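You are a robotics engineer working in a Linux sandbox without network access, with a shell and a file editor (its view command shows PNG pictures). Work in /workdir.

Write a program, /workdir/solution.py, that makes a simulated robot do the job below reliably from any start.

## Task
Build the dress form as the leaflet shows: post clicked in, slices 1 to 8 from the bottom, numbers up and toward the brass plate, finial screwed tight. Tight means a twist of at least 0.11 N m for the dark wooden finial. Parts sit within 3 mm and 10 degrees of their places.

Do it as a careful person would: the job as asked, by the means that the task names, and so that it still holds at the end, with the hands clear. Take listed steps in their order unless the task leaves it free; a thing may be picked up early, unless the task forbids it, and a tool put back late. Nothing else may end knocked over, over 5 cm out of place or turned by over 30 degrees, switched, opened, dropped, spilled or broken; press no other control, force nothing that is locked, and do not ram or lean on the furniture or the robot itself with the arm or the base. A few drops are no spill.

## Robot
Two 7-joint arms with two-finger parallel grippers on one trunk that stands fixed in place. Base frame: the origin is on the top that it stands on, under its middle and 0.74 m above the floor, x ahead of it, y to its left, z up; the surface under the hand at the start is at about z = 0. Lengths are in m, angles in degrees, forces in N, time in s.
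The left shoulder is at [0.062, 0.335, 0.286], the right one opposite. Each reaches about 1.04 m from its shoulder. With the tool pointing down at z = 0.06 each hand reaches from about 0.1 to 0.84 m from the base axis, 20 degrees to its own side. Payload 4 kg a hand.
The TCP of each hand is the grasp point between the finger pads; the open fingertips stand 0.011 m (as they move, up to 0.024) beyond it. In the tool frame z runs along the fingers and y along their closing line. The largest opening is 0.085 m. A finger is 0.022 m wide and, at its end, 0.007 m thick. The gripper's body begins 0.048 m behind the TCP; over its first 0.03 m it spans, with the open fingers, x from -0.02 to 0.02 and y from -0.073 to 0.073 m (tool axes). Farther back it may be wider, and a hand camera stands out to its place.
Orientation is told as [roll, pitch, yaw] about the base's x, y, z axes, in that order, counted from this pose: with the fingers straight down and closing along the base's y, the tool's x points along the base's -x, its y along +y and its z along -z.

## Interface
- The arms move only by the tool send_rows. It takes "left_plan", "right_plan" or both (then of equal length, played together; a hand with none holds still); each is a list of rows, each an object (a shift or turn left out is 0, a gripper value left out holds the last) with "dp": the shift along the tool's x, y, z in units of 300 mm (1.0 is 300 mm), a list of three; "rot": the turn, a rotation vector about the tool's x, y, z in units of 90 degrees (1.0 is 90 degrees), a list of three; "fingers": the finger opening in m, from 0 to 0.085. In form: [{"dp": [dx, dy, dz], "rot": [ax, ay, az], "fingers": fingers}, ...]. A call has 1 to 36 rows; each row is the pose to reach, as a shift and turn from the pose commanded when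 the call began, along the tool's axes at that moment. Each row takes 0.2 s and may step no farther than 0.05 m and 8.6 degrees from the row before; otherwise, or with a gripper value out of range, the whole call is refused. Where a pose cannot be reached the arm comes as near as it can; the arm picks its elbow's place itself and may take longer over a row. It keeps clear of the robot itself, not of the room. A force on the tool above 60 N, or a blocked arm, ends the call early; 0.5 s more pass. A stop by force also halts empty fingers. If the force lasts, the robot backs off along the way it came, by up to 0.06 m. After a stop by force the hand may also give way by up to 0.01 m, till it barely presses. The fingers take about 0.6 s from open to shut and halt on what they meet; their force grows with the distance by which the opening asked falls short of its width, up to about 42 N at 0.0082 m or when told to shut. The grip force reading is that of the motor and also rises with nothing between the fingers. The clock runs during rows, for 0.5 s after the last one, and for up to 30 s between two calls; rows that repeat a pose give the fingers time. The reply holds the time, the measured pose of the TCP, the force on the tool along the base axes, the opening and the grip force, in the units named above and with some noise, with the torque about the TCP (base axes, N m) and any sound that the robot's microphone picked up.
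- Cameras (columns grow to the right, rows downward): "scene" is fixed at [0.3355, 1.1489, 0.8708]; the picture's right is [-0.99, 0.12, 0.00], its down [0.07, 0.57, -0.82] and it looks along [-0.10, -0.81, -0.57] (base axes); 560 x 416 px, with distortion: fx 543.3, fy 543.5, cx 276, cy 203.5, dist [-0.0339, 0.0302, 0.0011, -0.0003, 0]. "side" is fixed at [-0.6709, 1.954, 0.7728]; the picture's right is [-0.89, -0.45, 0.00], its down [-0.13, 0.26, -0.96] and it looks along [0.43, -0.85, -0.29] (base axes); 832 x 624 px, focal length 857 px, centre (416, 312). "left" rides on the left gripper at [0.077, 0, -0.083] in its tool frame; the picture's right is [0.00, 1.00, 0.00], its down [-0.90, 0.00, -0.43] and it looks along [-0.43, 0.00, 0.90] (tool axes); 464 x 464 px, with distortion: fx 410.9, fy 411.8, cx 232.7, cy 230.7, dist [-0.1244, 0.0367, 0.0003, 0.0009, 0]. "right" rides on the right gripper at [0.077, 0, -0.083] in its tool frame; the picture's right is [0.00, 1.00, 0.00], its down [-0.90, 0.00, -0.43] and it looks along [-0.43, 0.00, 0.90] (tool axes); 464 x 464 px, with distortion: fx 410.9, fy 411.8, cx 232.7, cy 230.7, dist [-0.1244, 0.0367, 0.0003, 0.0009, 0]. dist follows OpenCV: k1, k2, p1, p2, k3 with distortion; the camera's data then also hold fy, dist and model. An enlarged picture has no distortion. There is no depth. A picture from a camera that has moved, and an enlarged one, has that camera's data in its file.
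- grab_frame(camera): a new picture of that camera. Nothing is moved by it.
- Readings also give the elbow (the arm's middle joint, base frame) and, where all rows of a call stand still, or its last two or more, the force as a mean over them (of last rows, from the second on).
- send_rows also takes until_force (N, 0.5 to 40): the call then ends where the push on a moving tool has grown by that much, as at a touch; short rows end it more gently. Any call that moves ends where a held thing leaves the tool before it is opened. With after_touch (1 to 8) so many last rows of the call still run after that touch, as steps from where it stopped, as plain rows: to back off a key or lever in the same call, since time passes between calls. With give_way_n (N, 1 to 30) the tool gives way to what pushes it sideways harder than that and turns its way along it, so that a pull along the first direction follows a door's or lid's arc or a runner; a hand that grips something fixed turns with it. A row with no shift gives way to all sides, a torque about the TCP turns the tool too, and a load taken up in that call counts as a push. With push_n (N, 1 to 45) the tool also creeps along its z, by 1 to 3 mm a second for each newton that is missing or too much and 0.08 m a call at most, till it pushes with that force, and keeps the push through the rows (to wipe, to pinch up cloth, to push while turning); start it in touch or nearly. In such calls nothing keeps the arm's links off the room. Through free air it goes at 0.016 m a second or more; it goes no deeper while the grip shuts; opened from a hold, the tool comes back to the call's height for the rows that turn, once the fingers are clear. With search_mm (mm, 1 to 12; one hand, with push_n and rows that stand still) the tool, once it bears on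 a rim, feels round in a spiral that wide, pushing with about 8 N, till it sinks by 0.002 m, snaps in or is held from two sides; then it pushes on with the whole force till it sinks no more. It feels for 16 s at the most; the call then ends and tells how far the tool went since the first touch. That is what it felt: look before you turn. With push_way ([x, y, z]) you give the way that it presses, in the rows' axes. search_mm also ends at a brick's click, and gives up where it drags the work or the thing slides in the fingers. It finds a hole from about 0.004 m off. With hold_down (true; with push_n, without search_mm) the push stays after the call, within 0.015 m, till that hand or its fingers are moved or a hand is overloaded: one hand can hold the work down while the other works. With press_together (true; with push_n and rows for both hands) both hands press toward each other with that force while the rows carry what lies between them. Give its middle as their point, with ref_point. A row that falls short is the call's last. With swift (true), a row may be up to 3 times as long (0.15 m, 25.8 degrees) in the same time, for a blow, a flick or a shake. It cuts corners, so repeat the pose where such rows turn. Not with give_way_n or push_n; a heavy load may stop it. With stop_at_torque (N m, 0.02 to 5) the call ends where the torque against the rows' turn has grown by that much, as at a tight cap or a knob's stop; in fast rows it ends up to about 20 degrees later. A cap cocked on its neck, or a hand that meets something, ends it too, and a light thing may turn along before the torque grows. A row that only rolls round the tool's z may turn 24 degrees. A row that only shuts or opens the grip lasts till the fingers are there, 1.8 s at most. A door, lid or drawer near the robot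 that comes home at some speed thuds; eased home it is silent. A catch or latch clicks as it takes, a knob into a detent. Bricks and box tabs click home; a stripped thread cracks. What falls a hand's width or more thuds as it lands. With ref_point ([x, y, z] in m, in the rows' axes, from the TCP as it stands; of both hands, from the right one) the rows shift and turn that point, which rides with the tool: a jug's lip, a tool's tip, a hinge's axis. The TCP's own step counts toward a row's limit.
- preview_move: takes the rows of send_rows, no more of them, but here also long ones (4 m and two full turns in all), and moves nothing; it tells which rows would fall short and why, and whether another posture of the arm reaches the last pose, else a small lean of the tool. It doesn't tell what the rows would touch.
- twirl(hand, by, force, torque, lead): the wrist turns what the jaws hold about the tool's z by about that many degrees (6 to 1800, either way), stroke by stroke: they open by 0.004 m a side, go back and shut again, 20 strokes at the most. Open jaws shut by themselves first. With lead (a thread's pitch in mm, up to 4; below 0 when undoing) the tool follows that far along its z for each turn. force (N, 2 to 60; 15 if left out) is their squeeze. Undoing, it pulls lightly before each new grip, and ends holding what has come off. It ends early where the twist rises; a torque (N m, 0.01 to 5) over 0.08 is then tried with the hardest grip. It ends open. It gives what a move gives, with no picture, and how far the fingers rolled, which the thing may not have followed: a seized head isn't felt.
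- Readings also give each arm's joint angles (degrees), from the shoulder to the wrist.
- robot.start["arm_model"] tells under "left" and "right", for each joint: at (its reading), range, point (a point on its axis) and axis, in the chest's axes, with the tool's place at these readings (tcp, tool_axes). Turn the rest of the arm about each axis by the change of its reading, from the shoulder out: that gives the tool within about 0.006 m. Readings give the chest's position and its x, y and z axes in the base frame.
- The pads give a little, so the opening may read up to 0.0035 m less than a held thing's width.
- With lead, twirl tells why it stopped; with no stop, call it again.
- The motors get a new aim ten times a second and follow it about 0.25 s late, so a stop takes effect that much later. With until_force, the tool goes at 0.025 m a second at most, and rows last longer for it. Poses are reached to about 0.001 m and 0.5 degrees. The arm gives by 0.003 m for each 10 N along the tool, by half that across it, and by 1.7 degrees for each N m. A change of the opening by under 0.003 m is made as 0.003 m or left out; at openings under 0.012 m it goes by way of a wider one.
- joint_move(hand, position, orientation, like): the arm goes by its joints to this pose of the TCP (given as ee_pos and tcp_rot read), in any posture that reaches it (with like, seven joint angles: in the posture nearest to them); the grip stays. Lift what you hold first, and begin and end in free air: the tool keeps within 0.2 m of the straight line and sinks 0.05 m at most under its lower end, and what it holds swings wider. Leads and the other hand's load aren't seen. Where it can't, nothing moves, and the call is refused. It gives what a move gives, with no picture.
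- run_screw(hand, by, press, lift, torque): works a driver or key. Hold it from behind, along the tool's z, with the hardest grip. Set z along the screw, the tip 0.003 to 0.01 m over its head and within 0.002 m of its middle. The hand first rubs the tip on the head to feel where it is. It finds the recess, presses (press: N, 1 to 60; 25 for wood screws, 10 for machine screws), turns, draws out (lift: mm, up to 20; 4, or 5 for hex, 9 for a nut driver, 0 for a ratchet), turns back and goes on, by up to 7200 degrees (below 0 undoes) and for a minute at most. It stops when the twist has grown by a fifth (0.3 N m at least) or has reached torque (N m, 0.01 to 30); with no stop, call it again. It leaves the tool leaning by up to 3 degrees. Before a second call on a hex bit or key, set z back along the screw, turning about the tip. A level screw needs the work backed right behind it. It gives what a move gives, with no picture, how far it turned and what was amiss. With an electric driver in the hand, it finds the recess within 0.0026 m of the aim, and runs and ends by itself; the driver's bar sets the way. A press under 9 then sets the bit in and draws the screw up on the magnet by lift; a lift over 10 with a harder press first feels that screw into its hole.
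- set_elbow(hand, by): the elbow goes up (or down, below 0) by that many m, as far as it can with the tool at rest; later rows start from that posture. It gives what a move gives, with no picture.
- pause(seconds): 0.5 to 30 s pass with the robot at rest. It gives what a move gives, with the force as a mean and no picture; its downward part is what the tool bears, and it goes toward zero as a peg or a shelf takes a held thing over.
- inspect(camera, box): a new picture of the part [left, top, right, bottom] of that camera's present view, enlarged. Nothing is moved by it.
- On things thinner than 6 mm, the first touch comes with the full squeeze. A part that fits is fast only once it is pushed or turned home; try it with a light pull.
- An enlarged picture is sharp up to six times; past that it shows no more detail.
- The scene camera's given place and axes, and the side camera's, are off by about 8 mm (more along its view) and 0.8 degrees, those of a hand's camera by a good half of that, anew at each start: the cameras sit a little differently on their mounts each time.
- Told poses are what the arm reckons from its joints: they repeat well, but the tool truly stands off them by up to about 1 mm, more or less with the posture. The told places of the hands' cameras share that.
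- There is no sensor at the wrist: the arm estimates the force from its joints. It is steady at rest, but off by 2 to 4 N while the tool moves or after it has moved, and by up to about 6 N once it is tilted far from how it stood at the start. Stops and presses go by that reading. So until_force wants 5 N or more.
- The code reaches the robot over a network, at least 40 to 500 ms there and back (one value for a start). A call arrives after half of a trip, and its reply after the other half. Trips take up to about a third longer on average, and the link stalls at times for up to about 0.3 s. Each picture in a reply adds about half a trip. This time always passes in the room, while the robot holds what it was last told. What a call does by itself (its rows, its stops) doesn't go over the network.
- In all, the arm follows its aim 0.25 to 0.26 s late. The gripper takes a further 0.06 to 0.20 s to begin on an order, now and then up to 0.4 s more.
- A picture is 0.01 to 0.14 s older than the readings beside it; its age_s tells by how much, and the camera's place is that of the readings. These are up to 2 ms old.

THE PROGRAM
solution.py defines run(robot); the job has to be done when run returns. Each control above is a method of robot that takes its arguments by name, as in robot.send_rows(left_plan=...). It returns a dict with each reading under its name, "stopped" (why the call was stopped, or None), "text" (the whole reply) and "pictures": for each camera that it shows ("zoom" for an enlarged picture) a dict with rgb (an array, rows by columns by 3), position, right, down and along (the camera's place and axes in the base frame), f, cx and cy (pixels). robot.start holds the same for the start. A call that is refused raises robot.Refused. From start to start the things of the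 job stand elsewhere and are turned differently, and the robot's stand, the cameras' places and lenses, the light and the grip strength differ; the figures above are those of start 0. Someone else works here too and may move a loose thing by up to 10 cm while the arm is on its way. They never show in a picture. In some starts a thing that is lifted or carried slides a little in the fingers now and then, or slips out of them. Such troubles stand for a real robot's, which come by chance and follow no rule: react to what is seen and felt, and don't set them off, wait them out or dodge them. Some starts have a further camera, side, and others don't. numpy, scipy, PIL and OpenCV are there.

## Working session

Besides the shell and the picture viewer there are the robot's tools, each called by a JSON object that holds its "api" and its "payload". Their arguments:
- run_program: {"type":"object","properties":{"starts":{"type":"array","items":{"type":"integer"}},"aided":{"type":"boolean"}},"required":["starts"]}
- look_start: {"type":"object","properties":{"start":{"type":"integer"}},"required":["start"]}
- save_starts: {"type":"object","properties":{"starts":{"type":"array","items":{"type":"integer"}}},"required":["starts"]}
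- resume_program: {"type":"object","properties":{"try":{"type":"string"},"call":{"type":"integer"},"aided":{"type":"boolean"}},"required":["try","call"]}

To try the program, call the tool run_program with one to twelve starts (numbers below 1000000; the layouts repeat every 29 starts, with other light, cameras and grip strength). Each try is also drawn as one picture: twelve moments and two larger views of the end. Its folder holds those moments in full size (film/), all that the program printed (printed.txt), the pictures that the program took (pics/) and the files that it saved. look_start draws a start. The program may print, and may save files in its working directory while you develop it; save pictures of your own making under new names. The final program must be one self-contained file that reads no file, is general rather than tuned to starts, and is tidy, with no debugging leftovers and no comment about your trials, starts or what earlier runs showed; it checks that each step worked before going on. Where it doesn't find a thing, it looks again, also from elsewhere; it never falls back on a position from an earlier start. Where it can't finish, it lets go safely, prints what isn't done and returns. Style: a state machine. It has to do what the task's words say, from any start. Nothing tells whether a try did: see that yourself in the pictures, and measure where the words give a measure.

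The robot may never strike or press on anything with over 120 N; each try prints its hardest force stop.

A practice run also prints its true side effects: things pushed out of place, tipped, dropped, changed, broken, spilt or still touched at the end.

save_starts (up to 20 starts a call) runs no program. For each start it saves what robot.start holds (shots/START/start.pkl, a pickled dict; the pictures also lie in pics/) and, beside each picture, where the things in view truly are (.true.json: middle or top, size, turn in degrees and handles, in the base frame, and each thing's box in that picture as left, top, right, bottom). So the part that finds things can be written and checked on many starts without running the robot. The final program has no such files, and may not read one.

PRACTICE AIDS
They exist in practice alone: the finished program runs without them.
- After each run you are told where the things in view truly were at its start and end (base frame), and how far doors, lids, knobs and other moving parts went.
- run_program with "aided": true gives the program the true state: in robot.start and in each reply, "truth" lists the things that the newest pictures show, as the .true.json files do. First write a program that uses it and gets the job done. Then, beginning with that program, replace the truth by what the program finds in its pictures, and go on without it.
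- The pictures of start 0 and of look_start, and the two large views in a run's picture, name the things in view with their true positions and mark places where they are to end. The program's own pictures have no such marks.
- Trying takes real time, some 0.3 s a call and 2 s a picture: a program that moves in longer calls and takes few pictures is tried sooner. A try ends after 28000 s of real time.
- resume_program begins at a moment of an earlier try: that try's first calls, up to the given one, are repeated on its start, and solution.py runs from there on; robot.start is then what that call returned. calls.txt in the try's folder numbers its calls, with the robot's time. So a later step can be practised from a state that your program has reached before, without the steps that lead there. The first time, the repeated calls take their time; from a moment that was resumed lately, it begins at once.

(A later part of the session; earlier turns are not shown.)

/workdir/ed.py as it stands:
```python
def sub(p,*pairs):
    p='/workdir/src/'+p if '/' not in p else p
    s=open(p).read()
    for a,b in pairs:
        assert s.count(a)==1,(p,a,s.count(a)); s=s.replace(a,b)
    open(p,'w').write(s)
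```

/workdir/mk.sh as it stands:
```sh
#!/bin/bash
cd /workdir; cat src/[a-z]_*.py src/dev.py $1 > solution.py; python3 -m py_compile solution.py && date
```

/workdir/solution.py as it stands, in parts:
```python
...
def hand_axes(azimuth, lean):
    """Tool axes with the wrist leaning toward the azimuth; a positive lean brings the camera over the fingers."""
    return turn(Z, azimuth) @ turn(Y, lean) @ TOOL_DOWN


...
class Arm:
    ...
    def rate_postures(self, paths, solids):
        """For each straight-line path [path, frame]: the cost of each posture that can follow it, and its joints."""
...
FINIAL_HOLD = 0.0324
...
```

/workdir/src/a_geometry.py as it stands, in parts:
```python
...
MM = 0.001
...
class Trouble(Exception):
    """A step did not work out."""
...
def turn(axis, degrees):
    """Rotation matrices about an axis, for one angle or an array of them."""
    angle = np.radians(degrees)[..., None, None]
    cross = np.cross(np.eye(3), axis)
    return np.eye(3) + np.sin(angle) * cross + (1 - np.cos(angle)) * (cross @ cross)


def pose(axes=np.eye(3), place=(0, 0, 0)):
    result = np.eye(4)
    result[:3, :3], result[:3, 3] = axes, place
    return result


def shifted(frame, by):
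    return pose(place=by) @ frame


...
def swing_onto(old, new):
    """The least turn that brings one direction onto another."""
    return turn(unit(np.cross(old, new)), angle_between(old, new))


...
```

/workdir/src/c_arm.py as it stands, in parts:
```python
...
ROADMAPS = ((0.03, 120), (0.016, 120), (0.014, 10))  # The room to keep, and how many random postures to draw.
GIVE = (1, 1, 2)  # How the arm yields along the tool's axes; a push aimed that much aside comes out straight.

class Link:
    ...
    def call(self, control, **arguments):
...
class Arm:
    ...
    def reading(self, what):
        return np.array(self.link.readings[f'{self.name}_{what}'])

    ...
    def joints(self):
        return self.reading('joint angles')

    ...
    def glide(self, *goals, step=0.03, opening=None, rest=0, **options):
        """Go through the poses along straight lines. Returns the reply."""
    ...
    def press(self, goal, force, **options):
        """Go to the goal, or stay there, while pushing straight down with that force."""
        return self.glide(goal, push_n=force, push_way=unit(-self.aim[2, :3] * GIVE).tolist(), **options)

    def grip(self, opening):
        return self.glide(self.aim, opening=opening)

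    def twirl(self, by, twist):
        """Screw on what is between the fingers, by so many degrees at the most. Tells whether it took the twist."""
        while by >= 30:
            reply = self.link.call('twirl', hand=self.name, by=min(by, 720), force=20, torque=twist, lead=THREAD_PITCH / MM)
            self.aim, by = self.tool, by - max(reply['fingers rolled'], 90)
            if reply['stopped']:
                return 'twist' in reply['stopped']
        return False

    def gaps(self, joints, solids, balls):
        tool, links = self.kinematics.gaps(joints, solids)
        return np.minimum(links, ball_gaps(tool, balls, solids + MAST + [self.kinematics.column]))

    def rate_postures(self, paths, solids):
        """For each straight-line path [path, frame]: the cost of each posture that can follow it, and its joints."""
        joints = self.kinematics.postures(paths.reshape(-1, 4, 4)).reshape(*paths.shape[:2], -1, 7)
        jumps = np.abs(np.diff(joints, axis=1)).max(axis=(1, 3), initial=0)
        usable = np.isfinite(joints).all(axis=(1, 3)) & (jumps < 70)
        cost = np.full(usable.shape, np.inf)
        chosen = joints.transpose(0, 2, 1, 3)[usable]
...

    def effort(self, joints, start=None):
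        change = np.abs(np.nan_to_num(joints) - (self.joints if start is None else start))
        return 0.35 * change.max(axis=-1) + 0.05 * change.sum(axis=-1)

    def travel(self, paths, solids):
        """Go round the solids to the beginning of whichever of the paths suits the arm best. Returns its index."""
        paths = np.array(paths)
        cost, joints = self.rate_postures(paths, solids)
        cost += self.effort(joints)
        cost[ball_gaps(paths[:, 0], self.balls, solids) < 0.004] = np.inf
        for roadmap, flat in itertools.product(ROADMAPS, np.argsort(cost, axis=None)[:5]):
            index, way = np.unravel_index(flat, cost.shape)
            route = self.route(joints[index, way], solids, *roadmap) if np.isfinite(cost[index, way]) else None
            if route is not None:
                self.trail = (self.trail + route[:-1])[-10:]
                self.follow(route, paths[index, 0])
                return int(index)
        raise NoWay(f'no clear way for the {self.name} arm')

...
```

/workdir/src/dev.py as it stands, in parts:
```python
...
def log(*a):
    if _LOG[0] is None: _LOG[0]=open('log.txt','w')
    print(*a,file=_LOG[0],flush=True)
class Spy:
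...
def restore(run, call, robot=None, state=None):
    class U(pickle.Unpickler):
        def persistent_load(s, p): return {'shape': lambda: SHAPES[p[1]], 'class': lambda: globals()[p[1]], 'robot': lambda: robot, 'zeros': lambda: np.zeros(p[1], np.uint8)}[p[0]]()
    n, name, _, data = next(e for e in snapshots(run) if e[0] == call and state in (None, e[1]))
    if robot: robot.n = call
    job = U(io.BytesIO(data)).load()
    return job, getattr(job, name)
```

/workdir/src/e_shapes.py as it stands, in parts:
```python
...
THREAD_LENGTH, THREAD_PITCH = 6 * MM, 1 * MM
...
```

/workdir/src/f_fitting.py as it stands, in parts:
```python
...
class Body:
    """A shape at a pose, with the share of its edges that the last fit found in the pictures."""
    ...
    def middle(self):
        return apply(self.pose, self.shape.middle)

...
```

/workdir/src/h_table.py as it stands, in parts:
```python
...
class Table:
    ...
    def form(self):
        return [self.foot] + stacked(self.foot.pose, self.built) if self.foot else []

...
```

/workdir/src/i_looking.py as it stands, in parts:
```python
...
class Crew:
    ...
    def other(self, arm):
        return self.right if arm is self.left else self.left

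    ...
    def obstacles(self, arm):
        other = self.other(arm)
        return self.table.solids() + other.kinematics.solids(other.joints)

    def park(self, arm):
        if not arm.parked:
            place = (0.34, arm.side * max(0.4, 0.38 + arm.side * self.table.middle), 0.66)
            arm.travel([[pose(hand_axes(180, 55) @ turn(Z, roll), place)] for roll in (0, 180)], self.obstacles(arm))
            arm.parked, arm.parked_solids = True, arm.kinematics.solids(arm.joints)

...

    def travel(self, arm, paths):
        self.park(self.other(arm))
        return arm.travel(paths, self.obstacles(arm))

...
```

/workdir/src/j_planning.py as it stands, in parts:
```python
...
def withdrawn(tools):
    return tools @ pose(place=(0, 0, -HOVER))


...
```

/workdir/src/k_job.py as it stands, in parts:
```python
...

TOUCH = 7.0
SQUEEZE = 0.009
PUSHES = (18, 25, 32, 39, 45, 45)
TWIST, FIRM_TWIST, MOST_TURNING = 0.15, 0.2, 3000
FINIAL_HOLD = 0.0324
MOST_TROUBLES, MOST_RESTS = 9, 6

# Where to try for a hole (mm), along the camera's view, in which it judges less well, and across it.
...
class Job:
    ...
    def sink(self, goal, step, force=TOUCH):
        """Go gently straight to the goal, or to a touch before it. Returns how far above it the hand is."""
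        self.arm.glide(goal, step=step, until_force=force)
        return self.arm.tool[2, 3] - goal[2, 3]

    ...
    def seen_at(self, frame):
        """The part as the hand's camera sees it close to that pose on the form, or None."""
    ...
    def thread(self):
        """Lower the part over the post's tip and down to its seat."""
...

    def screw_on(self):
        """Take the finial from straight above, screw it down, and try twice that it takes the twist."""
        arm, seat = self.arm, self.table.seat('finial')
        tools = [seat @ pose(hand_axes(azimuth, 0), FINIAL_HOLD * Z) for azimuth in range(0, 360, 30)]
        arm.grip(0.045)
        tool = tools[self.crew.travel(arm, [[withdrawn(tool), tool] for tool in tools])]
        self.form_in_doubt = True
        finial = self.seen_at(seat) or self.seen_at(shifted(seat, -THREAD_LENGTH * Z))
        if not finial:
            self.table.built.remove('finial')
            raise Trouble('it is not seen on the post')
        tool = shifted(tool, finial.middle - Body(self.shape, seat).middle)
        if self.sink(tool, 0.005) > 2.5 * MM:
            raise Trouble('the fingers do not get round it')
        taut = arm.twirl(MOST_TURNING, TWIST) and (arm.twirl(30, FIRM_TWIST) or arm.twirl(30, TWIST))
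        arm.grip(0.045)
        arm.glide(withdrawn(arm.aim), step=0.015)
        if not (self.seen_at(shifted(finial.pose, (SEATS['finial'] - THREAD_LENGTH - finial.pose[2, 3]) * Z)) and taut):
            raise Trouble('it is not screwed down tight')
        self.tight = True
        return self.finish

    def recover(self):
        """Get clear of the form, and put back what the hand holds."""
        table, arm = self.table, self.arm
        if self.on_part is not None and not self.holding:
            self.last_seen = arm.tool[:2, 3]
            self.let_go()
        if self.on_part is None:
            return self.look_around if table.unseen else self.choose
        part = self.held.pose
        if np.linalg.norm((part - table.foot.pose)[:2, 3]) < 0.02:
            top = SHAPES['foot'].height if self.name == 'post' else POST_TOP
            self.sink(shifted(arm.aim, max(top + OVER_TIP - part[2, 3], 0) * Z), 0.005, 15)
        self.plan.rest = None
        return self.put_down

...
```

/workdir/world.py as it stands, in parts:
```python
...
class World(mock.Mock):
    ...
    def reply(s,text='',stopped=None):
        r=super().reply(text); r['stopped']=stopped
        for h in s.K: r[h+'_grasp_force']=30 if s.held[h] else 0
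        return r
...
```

```bash
cd /workdir && cat x_drag.py; grep -n "twirl" -A22 world.py | head -60; grep -n "STATE screw_on\|STATE take finial\|STATE approach finial" runs/025_start164/log.txt; grep -c TROUBLE runs/025_start164/log.txt; grep TROUBLE runs/025_start164/log.txt
```

```text
def run(robot):
    robot = Spy(robot)
    job, st = restore('019_start156', 193, robot, 'choose')
    job.crew.left.link.readings = robot.start
    for a in job.crew.arms: a.trail = []
    Job.tick_off = lambda s: None
    job.run(st)
141:    def twirl(s,hand,by,**k):
142-        s.turns=min(s.turns+by,2160); s.B['finial'].pose[2,3]=.243-s.turns/360000; s.held[hand]=None; s.w[hand]=.036
143-        if 'finial' not in s.built: s.built.append('finial')
144-        return {**s.reply('','the twist at the wrist rose' if s.turns>=2160 else None),'fingers rolled':by}
145-if __name__=='__main__':
146-    G=runpy.run_path('/workdir/solution.py'); os.makedirs(f'/tmp/w{sys.argv[1]}',exist_ok=True); os.chdir(f'/tmp/w{sys.argv[1]}')
147-    for st in sys.argv[1:]:
148-        m=World(G,int(st)); t0=time.time()
149-        def survey(crew,arm,point,az,m=m):
150-            t=crew.table; crew.look_from(arm,np.append(point[:2],0),.55)
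151-            t.boards=[G['Solid'](b.pose,(.13,.13,.008)) for b in m.boards]; t.pegs=[x for p in m.pegs for x in p.solids]
152-            t.loose={n:G['Body'](b.shape,G['shifted'](b.pose,m.rng.normal(size=3)*(.001,.001,0))) for n,b in [*m.B.items(),('holder',m.holder)] if n!='foot' and n not in t.built}
153-        if not os.environ.get('FULL'): G['Crew'].survey=survey
154-        try: G['run'](m)
155-        except Exception: print(''.join(traceback.format_exc().splitlines(True)[-7:]))
156-        print(st,'t',round(m.t),'cpu',round(time.time()-t0),'built',len(m.built),m.worst,flush=True)
554:STATE approach finial 374
561:STATE take finial 379
591:STATE screw_on finial 398
619:STATE screw_on finial 417
1
TROUBLE finial it is not screwed down tight
```

```bash
cd /workdir && export OMP_NUM_THREADS=1 OPENBLAS_NUM_THREADS=1 && python3 - <<'E'
from ed import sub
sub('c_arm.py',
("""            reply = self.link.call('twirl', hand=self.name, by=min(by, 720), force=20, torque=twist, lead=THREAD_PITCH / MM)
            self.aim, by = self.tool, by - max(reply['fingers rolled'], 90)
            if reply['stopped']:
                return 'twist' in reply['stopped']
        return False
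""","""            reply = self.link.call('twirl', hand=self.name, by=min(by, 540), force=20, torque=twist, lead=PRESSING_LEAD)
            start, self.aim, rolled = self.aim, self.tool, reply['fingers rolled']
            if reply['stopped'] and 'twist' not in reply['stopped']:
                break
            upright = swing_onto(self.aim[:3, 2], start[:3, 2]) @ self.aim[:3, :3]
            self.glide(pose(upright, start[:3, 3] - THREAD_PITCH * rolled / 360 * Z))
            if reply['stopped']:
                return True
            by -= max(rolled, 90)
        return False
"""),
("""GIVE = (1, 1, 2)""","""PRESSING_LEAD = 2  # Millimetres a turn; more than the thread's pitch, so that the hand bears down on the form.
GIVE = (1, 1, 2)"""),
("""    def effort(self, joints, start=None):
        change = np.abs(np.nan_to_num(joints) - (self.joints if start is None else start))
        return 0.35 * change.max(axis=-1) + 0.05 * change.sum(axis=-1)

    def travel(self, paths, solids):
""","""    def travel(self, paths, solids, like=None):
"""),
("""        cost += self.effort(joints)
""","""        change = np.abs(np.nan_to_num(joints) - (self.joints if like is None else like))
        cost += 0.35 * change.max(axis=-1) + 0.05 * change.sum(axis=-1)
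"""))
sub('i_looking.py',("""    def travel(self, arm, paths):
        self.park(self.other(arm))
        return arm.travel(paths, self.obstacles(arm))""","""    def travel(self, arm, paths, like=None):
        self.park(self.other(arm))
        return arm.travel(paths, self.obstacles(arm), like)"""))
sub('k_job.py',("""[[withdrawn(tool), tool] for tool in tools])]""","""[[withdrawn(tool), tool] for tool in tools], PLAIN_POSTURE)]"""),
("""FINIAL_HOLD = 0.0324
""","""FINIAL_HOLD = 0.0324
PLAIN_POSTURE = (0, 20, 0, 90, 0, 70, 0)  # Near to these joint angles the shoulder keeps still while the wrist rolls.
"""))
E
cat > x_screw.py <<'E'

def run(robot):
    robot = Spy(robot)
    job, st = restore('025_start164', 398, robot, 'screw_on')
    job.crew.left.link.readings = robot.start
    job.run(st)
E
./mk.sh x_screw.py; sed -n 394,401p runs/025_start164/calls.txt | cut -c1-200; sed -n 585,596p runs/025_start164/log.txt | cut -c1-200
```

```text
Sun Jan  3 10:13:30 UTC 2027
394 773.0 s send_rows
395 773.7 s send_rows
396 774.7 s send_rows
397 776.4 s send_rows
398 776.4 s inspect
399 777.5 s send_rows
400 781.8 s joint_move
401 781.9 s inspect
   396 send_ r 774.7 [0.2735, -0.1385, 0.2684] [-1.2, -50.1, 119.0] F [1.9, 1.2, -0.5] w 0.0372 0.0 q [-4, 14, 0, 121, -41, 79, -36]  
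   397 send_ r 776.4 [0.2987, -0.1864, 0.3135] [-1.3, -50.0, 119.0] F [2.7, 0.4, -2.1] w 0.0372 0.1 q [-8, 13, 2, 112, -37, 91, -37]  
   398 inspect r [163, 166, 304, 307] pic 140
SEATED finial 0.8 [ 0.6221 -1.078  -0.2119] [-0.0897  0.4835 -0.3269]
STATE tick_off finial 398
STATE choose finial 398
STATE screw_on finial 398
   399 send_ r 777.5 [0.2988, -0.1863, 0.3134] [-1.3, -50.1, 119.0] F [2.7, 0.4, -1.9] w 0.0452 0.1 q [-8, 13, 2, 112, -37, 91, -37]  
   400 joint r 781.8 [0.2644, -0.1216, 0.3455] [0.1, -0.1, 158.1] F [1.3, 1.3, -0.8] w 0.0452 0.0 q [-45, -10, -76, 100, -9, 82, -51] dq 1 
   401 inspect r [158, 155, 305, 303] pic 141
SEATED finial 0.76 [ 0.7255 -0.1734 -0.6249] [-0.6695  0.6963  0.7822]
   402 send_ r 785.6 [0.2651, -0.1217, 0.2748] [0.1, -0.1, 158.0] F [0.0, 4.5, -0.8] w 0.0452 0.1 q [-60, -11, -91, 110, -12, 69, -47] {'until_force': 7.0} 
```

{"api": "resume_program", "payload": {"try": "025_start164", "call": 398}}

```text
start 164: the program ran to its end; ended at 1025 s after 20 calls; force stops 0; side effects: none; picture: runs/026_start164/film.png
truly, at the start (base frame, m): dress form foot middle [0.265, -0.122, 0.014], turned -82.0 degrees; long dark sleeve middle [0.421, 0.24, 0.022], turned 66.0 degrees; dress form slice middle [0.249, -0.437, 0.017], turned -152.0 degrees; dress form slice middle [0.361, 0.158, 0.017], turned 90.0 degrees; dress form slice middle [0.234, 0.019, 0.017], turned 176.0 degrees; dress form slice middle [0.356, -0.33, 0.017], turned 169.0 degrees; dress form slice middle [0.263, 0.211, 0.017], turned 66.0 degrees; dress form slice middle [0.366, -0.418, 0.017], turned 82.0 degrees; dress form slice middle [0.341, 0.041, 0.017], turned 79.0 degrees; dress form slice middle [0.27, -0.292,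 0.017], turned -84.0 degrees; short pale neck middle [0.444, -0.378, 0.017], turned -108.0 degrees; brass neck disc middle [0.502, -0.464, 0.008], turned 1.0 degrees; flat metal post middle [0.45, -0.022, 0.015], turned 88.0 degrees; dark wooden finial middle [0.433, -0.226, 0.022], turned -10.0 degrees; post board middle [0.358, 0.095, 0.016], turned -90.0 degrees; dress form leaflet middle [0.613, -0.093, 0.133], turned -93.0 degrees
truly, at the end (base frame, m): dress form foot middle [0.263, -0.121, 0.014], turned -100.0 degrees; long dark sleeve middle [0.263, -0.121, 0.05], turned 179.0 degrees; dress form slice middle [0.264, -0.121, 0.077], turned -100.0 degrees; dress form slice middle [0.264, -0.121, 0.095], turned -99.0 degrees; dress form slice middle [0.264, -0.121, 0.113], turned -100.0 degrees; dress form slice middle [0.262, -0.121, 0.131], turned -99.0 degrees; dress form slice middle [0.259, -0.12, 0.149], turned -99.0 degrees; dress form slice middle [0.259, -0.12, 0.166], turned -100.0 degrees; dress form slice middle [0.26, -0.12, 0.184], turned -100.0 degrees; dress form slice middle [0.263, -0.121, 0.202], turned -100.0 degrees; short pale neck middle [0.263, -0.12, 0.22], turned -172.0 degrees; brass neck disc middle [0.263, -0.121, 0.233], turned 72.0 degrees; flat metal post middle [0.263, -0.121, 0.128], turned 80.0 degrees; dark wooden finial middle [0.263, -0.121, 0.254], turned 175.0 degrees
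The dress form is built.
```

```bash
cd /workdir && cat runs/026_start164/log.txt | sed -E "s/  +/ /g" | cut -c1-330
```

```text
STATE screw_on finial 398
 399 send_ r 776.1 [0.2983, -0.1863, 0.314] [-1.1, -50.1, 118.8] F [3.2, 1.8, -3.5] w 0.0452 0.2 q [-9, 13, 1, 112, -37, 91, -38] 
 400 joint r 780.4 [0.2646, -0.1219, 0.3451] [-0.1, 0.1, -141.9] F [-0.1, 1.2, -0.7] w 0.0452 0.0 q [-43, -9, -75, 100, -9, 81, 7] dq 2 
 401 inspect r [158, 156, 305, 304] pic 0
SEATED finial 0.76 [ 1.1289 -0.0081 -0.6116] [-0.7701 -0.3743 1.6407]
 402 send_ r 784.1 [0.2655, -0.1226, 0.2746] [-0.2, 0.0, -142.0] F [0.2, 1.2, -0.3] w 0.0452 0.0 q [-60, -10, -92, 111, -11, 68, 10] {'until_force': 7.0} 
 403 twirl r 834.5 [0.2648, -0.1216, 0.2735] [-0.3, 0.5, -141.6] F [1.0, 0.9, -0.9] w 0.0392 0.0 q [-58, -12, -88, 111, -13, 68, 13] {'by': 540, 'force': 20, 'torque': 0.15, 'lead': 2} ['fingers rolled: 540.0', 'strokes: 5']
 404 send_ r 835.2 [0.2652, -0.1222, 0.2734] [0.2, 0.0, -141.6] F [1.0, 1.2, -1.8] w 0.0392 0.1 q [-60, -13, -89, 111, -13, 69, 14] 
 405 twirl r 874.8 [0.2648, -0.1219, 0.2716] [0.7, -0.2, 38.3] F [1.9, 2.2, -1.3] w 0.0392 0.0 q [-75, -49, -61, 111, -42, 96, -120] {'by': 540, 'force': 20, 'torque': 0.15, 'lead': 2} ['fingers rolled: 540.0', 'strokes: 4']
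 406 send_ r 875.6 [0.2648, -0.1219, 0.2716] [0.1, 0.3, 38.3] F [1.6, 3.1, -0.7] w 0.0392 0.1 q [-75, -49, -61, 111, -42, 96, -121] 
 407 twirl r 935.2 [0.2644, -0.1217, 0.2707] [0.1, -0.7, -141.3] F [3.2, 4.2, -0.6] w 0.0392 0.0 q [-66, -8, -101, 111, -8, 68, 7] {'by': 540, 'force': 20, 'torque': 0.15, 'lead': 2} ['fingers rolled: 540.0', 'strokes: 5']
 408 send_ r 935.9 [0.2655, -0.1219, 0.2708] [0.1, 0.1, -141.3] F [2.3, 5.7, -0.9] w 0.0392 0.1 q [-65, -7, -100, 111, -7, 67, 6] 
 409 twirl r 986.7 [0.2638, -0.122, 0.2696] [0.6, -0.7, -140.9] F [1.8, 1.9, -1.0] w 0.0392 0.1 q [-68, -7, -104, 111, -6, 67, 5] {'by': 540, 'force': 20, 'torque': 0.15, 'lead': 2} ['fingers rolled: 540.0', 'strokes: 5']
 410 send_ r 987.5 [0.2661, -0.1216, 0.269] [0.1, 0.1, -140.8] F [1.8, 2.1, -1.0] w 0.0392 0.1 q [-68, -6, -104, 111, -6, 66, 5] 
 411 twirl r 1003.9 [0.2638, -0.1211, 0.2687] [0.0, -0.1, 127.1] F [0.5, 3.5, -0.5] w 0.04 0.1 q [-63, -26, -77, 112, -27, 75, -59] {'by': 540, 'force': 20, 'torque': 0.15, 'lead': 2} ['fingers rolled: 71.0', 'strokes: 3', 'stopped: the twist at the wrist rose to the torque asked for']
 412 send_ r 1004.7 [0.2649, -0.1215, 0.2687] [0.0, -0.1, 127.1] F [0.1, 2.4, -0.2] w 0.04 0.0 q [-63, -26, -78, 111, -27, 75, -58] 
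 413 twirl r 1016.2 [0.2644, -0.1229, 0.2686] [-0.2, -0.2, 122.3] F [0.5, 3.0, -0.4] w 0.0392 0.1 q [-63, -28, -76, 112, -28, 76, -61] {'by': 30, 'force': 20, 'torque': 0.2, 'lead': 2} ['fingers rolled: 1.0', 'strokes: 2', 'stopped: the twist at the wrist rose to the torque asked for']
 414 send_ r 1017.2 [0.2656, -0.1215, 0.2686] [-0.2, -0.2, 122.3] F [0.5, 3.3, 0.5] w 0.0388 0.1 q [-64, -28, -77, 112, -28, 76, -61] 
 415 send_ r 1018.1 [0.2657, -0.1215, 0.2686] [-0.2, -0.2, 122.3] F [0.4, 3.3, 0.6] w 0.0448 0.1 q [-64, -28, -77, 112, -28, 76, -61] 
 416 send_ r 1019.7 [0.2656, -0.1213, 0.3389] [-0.2, -0.1, 122.3] F [0.4, 2.4, -1.0] w 0.0448 0.1 q [-59, -26, -69, 101, -24, 88, -65] 
 417 inspect r [159, 155, 307, 303] pic 1
SEATED finial 0.75 [-3.1056 1.0021 -1.5074] [-0.5257 0.7966 0.4895]
STATE finish finial 417
 418 joint r 1024.6 [0.3397, -0.5046, 0.6608] [-0.3, -55.1, 0.5] F [2.4, 2.4, 2.0] w 0.0448 0.1 q [-50, -15, 17, 77, -44, 90, -123] dq 0 
```

```bash
cd /workdir && export OMP_NUM_THREADS=1 OPENBLAS_NUM_THREADS=1 && cat > t40.py <<'E'
import runpy,os,numpy as np
os.chdir('/tmp'); G=runpy.run_path('/workdir/solution.py'); globals().update(G)
class R: pass
job,st=restore('025_start164',398,None,'screw_on')
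seat=job.table.seat('finial')
for arm in job.crew.arms:
    print(arm.name,arm.kinematics.shoulder, arm.kinematics.limits.tolist())
    tools=[seat @ pose(hand_axes(az,0),FINIAL_HOLD*Z) for az in range(0,360,30)]
    for paths in ([[withdrawn(t),t] for t in tools],[[withdrawn(t)] for t in tools],[[t] for t in tools]):
        cost,j=arm.rate_postures(np.array(paths),job.crew.obstacles(arm))
        ch=np.abs(np.nan_to_num(j)-PLAIN_POSTURE); c2=cost+.35*ch.max(-1)+.05*ch.sum(-1)
        for f in np.argsort(c2,axis=None)[:2]:
            i=np.unravel_index(f,c2.shape); print('  ',i,round(cost[i]),round(c2[i]),j[i].round())
E
python3 t40.py
```

```text
left [0.0598 0.3299 0.2858] [[-175.0, 175.0], [-126.0, 126.0], [-175.0, 175.0], [2.0, 145.0], [-175.0, 175.0], [-117.0, 117.0], [-175.0, 175.0]]
   (np.int64(7), np.int64(20)) 0 29 [ 65.  26.  -0.  66.   0.  88. -14.]
   (np.int64(6), np.int64(20)) 0 29 [65. 26. -0. 66. -0. 88. 16.]
   (np.int64(7), np.int64(20)) 0 29 [ 65.  26.  -0.  66.   0.  88. -14.]
   (np.int64(6), np.int64(20)) 0 29 [65. 26. -0. 66. -0. 88. 16.]
   (np.int64(7), np.int64(20)) 0 28 [ 65.  27.  -0.  77.   0.  76. -14.]
   (np.int64(6), np.int64(20)) 0 28 [65. 27. -0. 77. -0. 76. 16.]
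right [ 0.06   -0.3301  0.2858] [[-175.0, 175.0], [-126.0, 126.0], [-175.0, 175.0], [2.0, 145.0], [-175.0, 175.0], [-117.0, 117.0], [-175.0, 175.0]]
   (np.int64(10), np.int64(26)) 8 44 [-46. -10. -76. 100. -10.  82.   9.]
   (np.int64(9), np.int64(26)) 8 45 [-46. -10. -76. 100. -10.  82. -21.]
   (np.int64(10), np.int64(22)) 0 21 [ 45.  -2.   0. 102.   0.  81.  -7.]
   (np.int64(11), np.int64(22)) 0 21 [ 45.  -2.   0. 102.   0.  81.  23.]
   (np.int64(10), np.int64(20)) 0 21 [ 45.   0.  -0. 112.   0.  67.  -7.]
   (np.int64(11), np.int64(20)) 0 21 [ 45.   0.  -0. 112.   0.  67.  23.]
```

```bash
cd /workdir && export OMP_NUM_THREADS=1 OPENBLAS_NUM_THREADS=1 && python3 - <<'E'
from ed import sub
sub('k_job.py',("""[[withdrawn(tool), tool] for tool in tools], PLAIN_POSTURE)]""","""[[withdrawn(tool)] for tool in tools], PLAIN_POSTURE)]"""))
E
./mk.sh x_screw.py
```

```text
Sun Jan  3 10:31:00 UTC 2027
```

{"api": "resume_program", "payload": {"try": "025_start164", "call": 398}}

```text
start 164: the program ran to its end; ended at 1016 s after 24 calls; force stops 0; side effects: none; picture: runs/027_start164/film.png
truly, at the start (base frame, m): dress form foot middle [0.265, -0.122, 0.014], turned -82.0 degrees; long dark sleeve middle [0.421, 0.24, 0.022], turned 66.0 degrees; dress form slice middle [0.249, -0.437, 0.017], turned -152.0 degrees; dress form slice middle [0.361, 0.158, 0.017], turned 90.0 degrees; dress form slice middle [0.234, 0.019, 0.017], turned 176.0 degrees; dress form slice middle [0.356, -0.33, 0.017], turned 169.0 degrees; dress form slice middle [0.263, 0.211, 0.017], turned 66.0 degrees; dress form slice middle [0.366, -0.418, 0.017], turned 82.0 degrees; dress form slice middle [0.341, 0.041, 0.017], turned 79.0 degrees;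 dress form slice middle [0.27, -0.292, 0.017], turned -84.0 degrees; short pale neck middle [0.444, -0.378, 0.017], turned -108.0 degrees; brass neck disc middle [0.502, -0.464, 0.008], turned 1.0 degrees; flat metal post middle [0.45, -0.022, 0.015], turned 88.0 degrees; dark wooden finial middle [0.433, -0.226, 0.022], turned -10.0 degrees; post board middle [0.358, 0.095, 0.016], turned -90.0 degrees; dress form leaflet middle [0.613, -0.093, 0.133], turned -93.0 degrees
truly, at the end (base frame, m): dress form foot middle [0.263, -0.119, 0.014], turned -142.0 degrees; long dark sleeve middle [0.263, -0.12, 0.05], turned 136.0 degrees; dress form slice middle [0.263, -0.121, 0.077], turned -142.0 degrees; dress form slice middle [0.264, -0.121, 0.095], turned -142.0 degrees; dress form slice middle [0.263, -0.121, 0.113], turned -142.0 degrees; dress form slice middle [0.262, -0.119, 0.131], turned -142.0 degrees; dress form slice middle [0.261, -0.117, 0.149], turned -142.0 degrees; dress form slice middle [0.26, -0.117, 0.166], turned -142.0 degrees; dress form slice middle [0.261, -0.117, 0.184], turned -142.0 degrees; dress form slice middle [0.263, -0.12, 0.202], turned -142.0 degrees; short pale neck middle [0.263, -0.12, 0.22], turned 145.0 degrees; brass neck disc middle [0.263, -0.12, 0.233], turned 31.0 degrees; flat metal post middle [0.263, -0.119, 0.128], turned 38.0 degrees; dark wooden finial middle [0.263, -0.119, 0.254], turned 138.0 degrees
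The dress form is built.
```

```bash
cd /workdir && cat runs/027_start164/log.txt | sed -E "s/  +/ /g; s/\{'by[^}]*\}//" | cut -c1-250
```

```text
STATE screw_on finial 398
 399 send_ r 776.1 [0.2983, -0.1864, 0.3138] [-1.1, -50.1, 118.8] F [3.2, 1.9, -3.6] w 0.0452 0.1 q [-9, 13, 1, 112, -37, 91, -38] 
 400 joint r 778.0 [0.2766, -0.1534, 0.3572] [-15.0, -19.3, 173.1] F [2.7, -0.3, -1.1] w 0.0452 0.0 q [10, 1, -4, 100, -21, 89, -22] dq 4 
 401 joint r 780.2 [0.2646, -0.122, 0.3458] [-0.2, 0.1, -141.8] F [1.2, 0.7, -0.8] w 0.0452 0.1 q [40, -2, -4, 101, 0, 80, -6] dq 5 
 402 inspect r [158, 156, 305, 303] pic 0
SEATED finial 0.76 [1.6724 0.4605 0.8826] [-1.7516 -0.9983 -1.1762]
 403 send_ r 783.8 [0.2663, -0.1211, 0.2761] [-0.2, 0.0, -141.9] F [1.1, 2.2, -0.3] w 0.0452 0.0 q [40, 0, -4, 112, 0, 67, -6] {'until_force': 7.0} 
 404 twirl r 829.3 [0.2641, -0.1217, 0.2749] [0.3, -0.2, -141.9] F [1.2, 0.7, -0.5] w 0.0392 0.2 q [29, 0, -15, 112, 0, 67, -7]  ['fingers rolled: 540.0', 'strokes: 5']
 405 send_ r 830.0 [0.2666, -0.1211, 0.2752] [0.3, 0.3, -141.9] F [1.1, 0.7, -1.0] w 0.0392 0.1 q [29, 0, -15, 112, 0, 66, -7] 
 406 twirl r 875.3 [0.2648, -0.1216, 0.2732] [0.3, 0.7, -142.1] F [-0.5, 1.9, -0.9] w 0.0396 0.1 q [25, 0, -20, 112, 0, 66, -8]  ['fingers rolled: 540.0', 'strokes: 5']
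 407 send_ r 876.0 [0.2657, -0.1208, 0.2733] [0.3, -0.1, -142.1] F [0.4, 2.3, -1.4] w 0.0396 0.1 q [25, 1, -20, 112, 0, 66, -8] 
 408 twirl r 921.9 [0.2641, -0.1218, 0.2717] [1.1, 0.0, -142.6] F [1.3, 3.4, -0.7] w 0.0396 0.2 q [24, 1, -22, 112, 1, 66, -10]  ['fingers rolled: 540.0', 'strokes: 5']
 409 send_ r 922.6 [0.2666, -0.1213, 0.2726] [-0.3, -0.1, -142.6] F [0.7, 4.9, -1.7] w 0.0396 0.3 q [23, 1, -21, 112, 0, 66, -7] 
 410 twirl r 970.1 [0.2649, -0.1214, 0.2712] [-0.2, 0.0, -142.2] F [2.5, 2.1, -2.7] w 0.0396 0.0 q [22, 1, -22, 112, 0, 66, -7]  ['fingers rolled: 540.0', 'strokes: 5']
 411 send_ r 970.8 [0.2663, -0.1218, 0.2701] [-0.2, -0.1, -142.2] F [2.4, 2.1, -3.0] w 0.0396 0.0 q [22, 1, -22, 112, 0, 66, -7] 
 412 twirl r 988.7 [0.2645, -0.1209, 0.2707] [0.0, -0.1, 166.5] F [1.4, 3.4, -1.4] w 0.0407 0.0 q [23, 1, -22, 112, 0, 66, -59]  ['fingers rolled: 107.0', 'strokes: 3', 'stopped: the twist at the wrist rose to the torque asked for']
 413 send_ r 989.5 [0.2663, -0.1214, 0.2696] [0.0, -0.2, 166.5] F [-0.1, 2.6, -1.8] w 0.0407 0.0 q [23, 1, -21, 112, 0, 66, -59] 
 414 twirl r 995.9 [0.2653, -0.1213, 0.2705] [0.2, 0.0, 136.1] F [2.6, 3.2, 0.0] w 0.0396 0.1 q [24, 1, -21, 112, 0, 66, -89]  ['fingers rolled: 30.0', 'strokes: 1']
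 415 send_ r 996.6 [0.2671, -0.1216, 0.2699] [0.2, 0.0, 136.1] F [3.4, 2.8, 0.5] w 0.0396 0.1 q [24, 1, -21, 112, 0, 66, -89] 
 416 twirl r 1008.2 [0.266, -0.1226, 0.2703] [-0.4, 0.1, 129.9] F [-1.3, 0.7, -0.5] w 0.0396 0.0 q [24, 1, -21, 112, 0, 65, -95]  ['fingers rolled: 2.0', 'strokes: 2', 'stopped: the twist at the wrist rose to the torque asked for']
 417 send_ r 1009.0 [0.2663, -0.1211, 0.2701] [0.1, 0.1, 129.9] F [-0.4, 2.3, -0.5] w 0.0396 0.1 q [24, 1, -21, 112, 0, 66, -96] 
 418 send_ r 1010.0 [0.2662, -0.1211, 0.27] [0.1, 0.1, 129.9] F [-0.4, 2.2, -0.7] w 0.0448 0.1 q [24, 1, -21, 112, 0, 66, -96] 
 419 send_ r 1011.6 [0.2662, -0.1217, 0.3399] [0.0, 0.1, 129.8] F [3.4, 2.3, -1.9] w 0.0448 0.1 q [23, -1, -20, 102, 0, 79, -94] 
 420 inspect r [158, 157, 304, 303] pic 1
SEATED finial 0.77 [-2.9467 1.5562 -0.9762] [-1.0309 3.0018 -2.6688]
STATE finish finial 420
 421 joint r 1013.8 [0.3968, -0.2691, 0.4794] [-11.0, -23.5, 64.4] F [2.0, 4.1, 1.0] w 0.0448 0.2 q [0, -10, 4, 89, -16, 81, -113] dq 1 
 422 joint r 1016.4 [0.3401, -0.5048, 0.659] [-0.2, -55.1, 0.2] F [0.1, 3.6, 0.1] w 0.0448 0.2 q [-23, -19, 29, 78, -32, 83, -132] dq 2 
```

```bash
cd /workdir && export OMP_NUM_THREADS=1 OPENBLAS_NUM_THREADS=1 && cat > x_screw2.py <<'E'

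def run(robot):
    robot = Spy(robot)
    job, st = restore('025_start164', 398, robot, 'screw_on')
    job.crew.left.link.readings = robot.start
    arm, seat = job.arm, job.table.seat('finial')
    tools = [seat @ pose(hand_axes(azimuth, 0), FINIAL_HOLD * Z) for azimuth in range(0, 360, 30)]
    arm.grip(0.045)
    tool = tools[job.crew.travel(arm, [[withdrawn(tool)] for tool in tools], PLAIN_POSTURE)]
    finial = job.seen_at(seat)
    tool = shifted(tool, finial.middle - Body(job.shape, seat).middle)
    job.sink(tool, 0.005)
    log('rundown', arm.twirl(3000, 0.06))
    def T(tag): log('     TORQUE', tag, arm.reading('torque'), arm.reading('force'))
    arm.glide(arm.aim, rest=4); T('free')
    for k in range(3):
        start = arm.aim
        arm.grip(0); arm.glide(arm.aim, rest=4); T('gripped')
        arm.press(arm.aim, 15, rest=4); T('pushed')
        r = arm.press(arm.aim @ pose(turn(Z, 96)), 15, stop_at_torque=0.17); T('turned'); log(r['text'])
        arm.glide(arm.aim, rest=4); T('rest')
        arm.press(arm.aim, 15, rest=4); T('rest pushed')
        arm.grip(0.04); arm.glide(arm.aim, rest=4); T('open')
        arm.glide(start)
    arm.glide(withdrawn(arm.aim), step=0.015)
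E
./mk.sh x_screw2.py
```

```text
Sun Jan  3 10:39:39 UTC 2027
```

{"api": "resume_program", "payload": {"try": "025_start164", "call": 398}}

```text
start 164: the program ran to its end; ended at 1017 s after 42 calls; force stops 0; side effects: none; picture: runs/028_start164/film.png
truly, at the start (base frame, m): dress form foot middle [0.265, -0.122, 0.014], turned -82.0 degrees; long dark sleeve middle [0.421, 0.24, 0.022], turned 66.0 degrees; dress form slice middle [0.249, -0.437, 0.017], turned -152.0 degrees; dress form slice middle [0.361, 0.158, 0.017], turned 90.0 degrees; dress form slice middle [0.234, 0.019, 0.017], turned 176.0 degrees; dress form slice middle [0.356, -0.33, 0.017], turned 169.0 degrees; dress form slice middle [0.263, 0.211, 0.017], turned 66.0 degrees; dress form slice middle [0.366, -0.418, 0.017], turned 82.0 degrees; dress form slice middle [0.341, 0.041, 0.017], turned 79.0 degrees; dress form slice middle [0.27, -0.292, 0.017], turned -84.0 degrees; short pale neck middle [0.444, -0.378, 0.017], turned -108.0 degrees; brass neck disc middle [0.502, -0.464, 0.008], turned 1.0 degrees; flat metal post middle [0.45, -0.022, 0.015], turned 88.0 degrees; dark wooden finial middle [0.433, -0.226, 0.022], turned -10.0 degrees; post board middle [0.358, 0.095, 0.016], turned -90.0 degrees; dress form leaflet middle [0.613, -0.093, 0.133], turned -93.0 degrees
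truly, at the end (base frame, m): dress form foot middle [0.263, -0.118, 0.014], turned -86.0 degrees; long dark sleeve middle [0.264, -0.119, 0.05], turned -167.0 degrees; dress form slice middle [0.264, -0.119, 0.077], turned -86.0 degrees; dress form slice middle [0.264, -0.118, 0.095], turned -86.0 degrees; dress form slice middle [0.264, -0.119, 0.113], turned -86.0 degrees; dress form slice middle [0.262, -0.119, 0.131], turned -86.0 degrees; dress form slice middle [0.26, -0.118, 0.149], turned -86.0 degrees; dress form slice middle [0.26, -0.119, 0.166], turned -86.0 degrees; dress form slice middle [0.26, -0.118, 0.184], turned -86.0 degrees; dress form slice middle [0.263, -0.119, 0.202], turned -87.0 degrees; short pale neck middle [0.263, -0.119, 0.22], turned -159.0 degrees; brass neck disc middle [0.263, -0.119, 0.233], turned 86.0 degrees; flat metal post middle [0.263, -0.118, 0.128], turned 94.0 degrees; dark wooden finial middle [0.263, -0.118, 0.254], turned -143.0 degrees; post board middle [0.358, 0.095, 0.016], turned -90.0 degrees; finial board middle [0.358, -0.355, 0.009], turned -90.0 degrees
```

```bash
cd /workdir && cat runs/028_start164/log.txt | grep -v "^left\|^right_[ejwgf]\|^chest\|^t:\|^right_tcp" | sed -E "s/  +/ /g; s/\{'by[^}]*\}//; s/'push_way': \[[^]]*\],?//; s/ q \[[^]]*\]//" | cut -c1-250
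```

```text
 399 send_ r 776.1 [0.2983, -0.1864, 0.3138] [-1.1, -50.1, 118.8] F [3.2, 1.8, -3.5] w 0.0452 0.1 
 400 joint r 778.0 [0.2767, -0.1541, 0.3568] [-15.1, -19.3, 172.9] F [1.9, 0.8, -1.8] w 0.0452 0.0 dq 4 
 401 joint r 780.1 [0.2642, -0.1213, 0.3453] [0.1, -0.2, -141.9] F [1.2, 0.7, -1.1] w 0.0452 0.1 dq 2 
 402 inspect r [159, 155, 306, 303] pic 0
SEATED finial 0.76 [1.7579 0.5398 0.9685] [-1.7935 -1.0057 -0.6061]
 403 send_ r 783.7 [0.2663, -0.1207, 0.2768] [0.1, -0.2, -142.0] F [1.9, 2.2, -0.6] w 0.0452 0.0 {'until_force': 7.0} 
 404 twirl r 828.9 [0.2647, -0.1211, 0.2758] [0.9, 0.0, -142.3] F [1.1, 3.3, 0.4] w 0.0392 0.2  ['fingers rolled: 540.0', 'strokes: 5']
 405 send_ r 829.7 [0.266, -0.1215, 0.275] [-0.1, 0.0, -142.4] F [0.3, 2.8, -0.4] w 0.0392 0.1 
 406 twirl r 875.2 [0.265, -0.122, 0.2739] [-0.9, -0.1, -142.1] F [-0.4, 1.5, -1.4] w 0.0392 0.1  ['fingers rolled: 540.0', 'strokes: 5']
 407 send_ r 876.0 [0.2662, -0.1208, 0.2734] [-0.1, 0.0, -142.2] F [0.8, 2.1, -1.9] w 0.0392 0.1 
 408 twirl r 921.8 [0.2651, -0.1212, 0.2716] [0.1, 0.8, -142.5] F [1.8, 3.2, -0.5] w 0.0392 0.2  ['fingers rolled: 540.0', 'strokes: 5']
 409 send_ r 922.6 [0.2671, -0.1216, 0.2723] [0.1, 0.0, -142.5] F [0.4, 3.7, 0.3] w 0.0392 0.1 
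 410 twirl r 971.3 [0.2641, -0.1211, 0.2707] [0.8, 0.0, 152.0] F [0.5, 3.4, -0.8] w 0.0392 0.1  ['fingers rolled: 456.0', 'strokes: 5', 'stopped: the twist at the wrist rose to the torque asked for']
 411 send_ r 972.0 [0.2664, -0.1213, 0.2703] [-0.2, -0.1, 152.1] F [-0.3, 3.0, -1.2] w 0.0392 0.0 
rundown True
 412 send_ r 973.6 [0.2663, -0.1213, 0.2704] [-0.2, -0.1, 152.1] F [-0.1, 3.0, -1.3] w 0.0392 0.1 
 TORQUE free [-0.42 -0.02 0.1 ] [-0.1 3. -1.3]
 413 send_ r 974.8 [0.266, -0.122, 0.2706] [-0.1, -0.1, 152.0] F [-1.4, -0.2, -0.1] w 0.0276 50.5 
 414 send_ r 976.3 [0.266, -0.122, 0.2706] [-0.1, -0.1, 152.0] F [-1.5, -0.1, 0.0] w 0.0276 50.8 
 TORQUE gripped [-0.39 -0.04 0.11] [-1.5 -0.1 0. ]
 415 send_ r 977.9 [0.2661, -0.122, 0.2705] [-0.5, 0.0, 152.1] F [-2.2, -1.6, 13.7] w 0.0276 51.2 {'push_n': 15, } 
 TORQUE pushed [-0.33 0.21 0.14] [-2.2 -1.6 13.7]
 416 send_ r 981.0 [0.2647, -0.1198, 0.2706] [-0.2, -0.2, 56.5] F [-3.8, 1.4, 13.9] w 0.0276 50.3 {'push_n': 15,  'stop_at_torque': 0.17} 
 TORQUE turned [-0.46 0.38 0.01] [-3.8 1.4 13.9]
right_torque: [-0.46, 0.38, 0.01]
right joints allow a turn about the tool's z of: [0.0, -340.0]
 417 send_ r 982.6 [0.2648, -0.1198, 0.2706] [-0.2, -0.2, 56.3] F [-3.8, 1.4, 14.1] w 0.0276 51.1 
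 TORQUE rest [-0.4 0.44 -0.03] [-3.8 1.4 14.1]
 418 send_ r 984.2 [0.2648, -0.12, 0.2706] [-0.2, -0.3, 56.3] F [-3.9, 1.4, 14.5] w 0.0276 51.1 {'push_n': 15, } 
 TORQUE rest pushed [-0.39 0.41 -0.04] [-3.9 1.4 14.5]
 419 send_ r 986.2 [0.264, -0.1201, 0.2701] [-0.4, -0.3, 56.3] F [1.9, 1.7, -0.4] w 0.04 0.1 
 420 send_ r 987.8 [0.264, -0.1201, 0.2701] [-0.4, -0.3, 56.4] F [1.8, 1.6, -0.6] w 0.04 0.2 
 TORQUE open [-0.36 0.41 -0.07] [ 1.8 1.6 -0.6]
 421 send_ r 990.8 [0.2675, -0.1225, 0.2639] [0.2, -0.2, 152.1] F [2.8, 2.9, -1.3] w 0.04 0.1 
 422 send_ r 991.7 [0.2681, -0.1218, 0.2641] [0.1, -0.2, 152.1] F [3.6, 6.2, -0.2] w 0.0276 50.6 
 423 send_ r 993.3 [0.2681, -0.1218, 0.2641] [0.1, -0.2, 152.1] F [3.6, 6.3, -0.4] w 0.0276 51.1 
 TORQUE gripped [-0.7 0.52 -0.09] [ 3.6 6.3 -0.4]
 424 send_ r 994.9 [0.2683, -0.121, 0.2638] [-0.1, -0.1, 152.1] F [1.8, 2.4, 14.3] w 0.0276 50.9 {'push_n': 15, } 
 TORQUE pushed [-0.63 0.57 -0.09] [ 1.8 2.4 14.3]
 425 send_ r 996.2 [0.2675, -0.1225, 0.2637] [0.2, -0.4, 132.4] F [2.5, 4.5, -1.6] w 0.0276 50.8 {'push_n': 15,  'stop_at_torque': 0.17} ['stopped in row 4 (right hand): the torque grew by the amount asked; the commanded pose is now the measured one'
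 TORQUE turned [-0.89 0.64 -0.08] [ 2.5 4.5 -1.6]
right_torque: [-0.89, 0.64, -0.08]
right joints allow a turn about the tool's z of: [80.0, -270.0]
stopped in row 4 (right hand): the torque grew by the amount asked; the commanded pose is now the measured one
 426 send_ r 997.8 [0.2675, -0.1225, 0.2637] [0.2, -0.3, 132.6] F [2.4, 4.3, -1.8] w 0.0276 50.3 
 TORQUE rest [-0.92 0.66 -0.04] [ 2.4 4.3 -1.8]
 427 send_ r 999.4 [0.2677, -0.1223, 0.2636] [-0.1, -0.4, 132.7] F [-1.0, 0.4, 14.9] w 0.0276 50.9 {'push_n': 15, } 
 TORQUE rest pushed [-0.9 0.7 0.03] [-1. 0.4 14.9]
 428 send_ r 1000.8 [0.2676, -0.1224, 0.2635] [-0.2, -0.4, 132.7] F [2.3, 4.0, -1.5] w 0.04 0.0 
 429 send_ r 1002.4 [0.2676, -0.1224, 0.2635] [-0.2, -0.4, 132.7] F [2.3, 4.0, -1.6] w 0.04 0.0 
 TORQUE open [-0.78 0.5 0. ] [ 2.3 4. -1.6]
 430 send_ r 1003.5 [0.2661, -0.1211, 0.2632] [0.0, 0.1, 152.1] F [2.2, 3.4, -0.9] w 0.04 0.1 
 431 send_ r 1004.7 [0.2666, -0.1202, 0.2637] [0.0, 0.1, 152.1] F [3.0, 6.0, -0.4] w 0.0276 50.8 
 432 send_ r 1006.3 [0.2666, -0.1202, 0.2637] [0.0, 0.1, 152.1] F [3.1, 6.3, -0.3] w 0.0276 50.4 
 TORQUE gripped [-0.67 0.41 -0.08] [ 3.1 6.3 -0.3]
 433 send_ r 1007.9 [0.267, -0.1199, 0.2635] [-0.4, 0.1, 152.2] F [-0.1, 4.5, 13.3] w 0.0276 50.4 {'push_n': 15, } 
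 TORQUE pushed [-0.63 0.45 -0.07] [-0.1 4.5 13.3]
 434 send_ r 1008.8 [0.2667, -0.1201, 0.2635] [-0.5, -0.1, 149.3] F [2.7, 3.6, -1.0] w 0.0276 51.1 {'push_n': 15,  'stop_at_torque': 0.17} ['stopped in row 2 (right hand): the torque grew by the amount asked; the commanded pose is now the measured on
 TORQUE turned [-0.67 0.5 -0.1 ] [ 2.7 3.6 -1. ]
right_torque: [-0.67, 0.5, -0.1]
right joints allow a turn about the tool's z of: [100.0, -250.0]
stopped in row 2 (right hand): the torque grew by the amount asked; the commanded pose is now the measured one
 435 send_ r 1010.4 [0.2667, -0.1201, 0.2635] [-0.5, 0.0, 149.4] F [2.6, 3.7, -1.5] w 0.0276 50.2 
 TORQUE rest [-0.7 0.51 -0.05] [ 2.6 3.7 -1.5]
 436 send_ r 1012.0 [0.2668, -0.12, 0.2635] [-0.6, 0.0, 149.4] F [-0.2, 0.1, 15.2] w 0.0276 50.8 {'push_n': 15, } 
 TORQUE rest pushed [-0.71 0.61 -0.02] [-0.2 0.1 15.2]
 437 send_ r 1013.4 [0.2668, -0.1201, 0.2635] [-0.6, 0.0, 149.4] F [2.6, 4.3, -1.4] w 0.0405 0.2 
 438 send_ r 1014.9 [0.2667, -0.1201, 0.2634] [-0.6, 0.0, 149.4] F [2.5, 4.4, -1.3] w 0.0405 0.1 
 TORQUE open [-0.77 0.46 -0.02] [ 2.5 4.4 -1.3]
 439 send_ r 1015.7 [0.2662, -0.1215, 0.2642] [0.0, 0.3, 152.2] F [1.7, 2.3, -1.6] w 0.0405 0.1 
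 440 send_ r 1017.3 [0.2658, -0.1211, 0.3345] [0.0, 0.3, 152.1] F [1.1, 3.5, 1.1] w 0.0405 0.0 
```

```bash
cd /workdir && export OMP_NUM_THREADS=1 OPENBLAS_NUM_THREADS=1 && python3 - <<'E'
from ed import sub
s=open('src/c_arm.py').read()
a=s.index("    def twirl(self, by, twist):"); b=s.index("    def gaps(self, joints, solids, balls):")
s=s[:a]+'''    def twirl(self, by, twist):
        """Screw on what is between the fingers, till it takes the twist or by so many degrees, and unwind the wrist."""
        while by > 0:
            reply = self.link.call('twirl', hand=self.name, by=540, force=20, torque=twist, lead=PRESSING_LEAD)
            start, self.aim, rolled = self.aim, self.tool, reply['fingers rolled']
            if reply['stopped'] and 'twist' not in reply['stopped']:
                return
            wound = self.joints[6] * (self.kinematics.axes[6] @ self.kinematics.tool[:3, 2])
            upright = swing_onto(self.aim[:3, 2], start[:3, 2]) @ self.aim[:3, :3] @ turn(Z, -wound)
            self.glide(pose(upright, start[:3, 3] - THREAD_PITCH * rolled / 360 * Z))
            by = 0 if reply['stopped'] else by - max(rolled, 90)

    def wring(self, by, twist, force):
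        """Turn what the fingers hold by so many degrees, pushing down on it. Tells whether it took the twist first."""
        self.press(self.aim, force, rest=4)
        reply = self.press(self.aim @ pose(turn(Z, by)), force, stop_at_torque=twist)
        return 'torque' in (reply['stopped'] or '')

'''+s[b:]
open('src/c_arm.py','w').write(s)
s=open('src/k_job.py').read()
a=s.index("    def screw_on(self):"); b=s.index("    def recover(self):")
s=s[:a]+'''    def screw_on(self):
        """Take the finial from straight above, and run it down the thread."""
        arm, seat = self.arm, self.table.seat('finial')
        tools = [seat @ pose(hand_axes(azimuth, 0), FINIAL_HOLD * Z) for azimuth in range(0, 360, 30)]
        arm.grip(0.045)
        tool = tools[self.crew.travel(arm, [[withdrawn(tool)] for tool in tools], PLAIN_POSTURE)]
        self.form_in_doubt = True
        finial = self.seen_at(seat) or self.seen_at(shifted(seat, -THREAD_LENGTH * Z))
        if not finial:
            self.table.built.remove('finial')
            raise Trouble('it is not seen on the post')
        self.seated = pose(seat[:3, :3], np.append(finial.middle[:2], seat[2, 3] - THREAD_LENGTH))
        if self.sink(shifted(tool, finial.middle - Body(self.shape, seat).middle), 0.005) > 2.5 * MM:
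            raise Trouble('the fingers do not get round it')
        arm.twirl(MOST_TURNING, SNUG_TWIST)
        return self.tighten

    def tighten(self):
        """Bear down on the finial, so that the form cannot turn along, and turn till it has taken the twist twice."""
        arm = self.arm
        arm.grip(0)
        taut = arm.opening > 0.02 and all(arm.wring(by, TIGHT_TWIST, BEARING) for by in (144, 24))
        arm.grip(0.045)
        arm.glide(withdrawn(arm.aim), step=0.015)
        if not (taut and self.seen_at(self.seated)):
            raise Trouble('it is not screwed down tight')
        self.tight = True
        return self.finish

'''+s[b:]
s=s.replace("TWIST, FIRM_TWIST, MOST_TURNING = 0.15, 0.2, 3000","SNUG_TWIST, TIGHT_TWIST, MOST_TURNING = 0.08, 0.22, 2700")
s=s.replace("TOUCH = 7.0\n","TOUCH, BEARING = 7.0, 15.0\n")
open('src/k_job.py','w').write(s)
E
./mk.sh x_screw.py
```

```text
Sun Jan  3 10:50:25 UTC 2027
```

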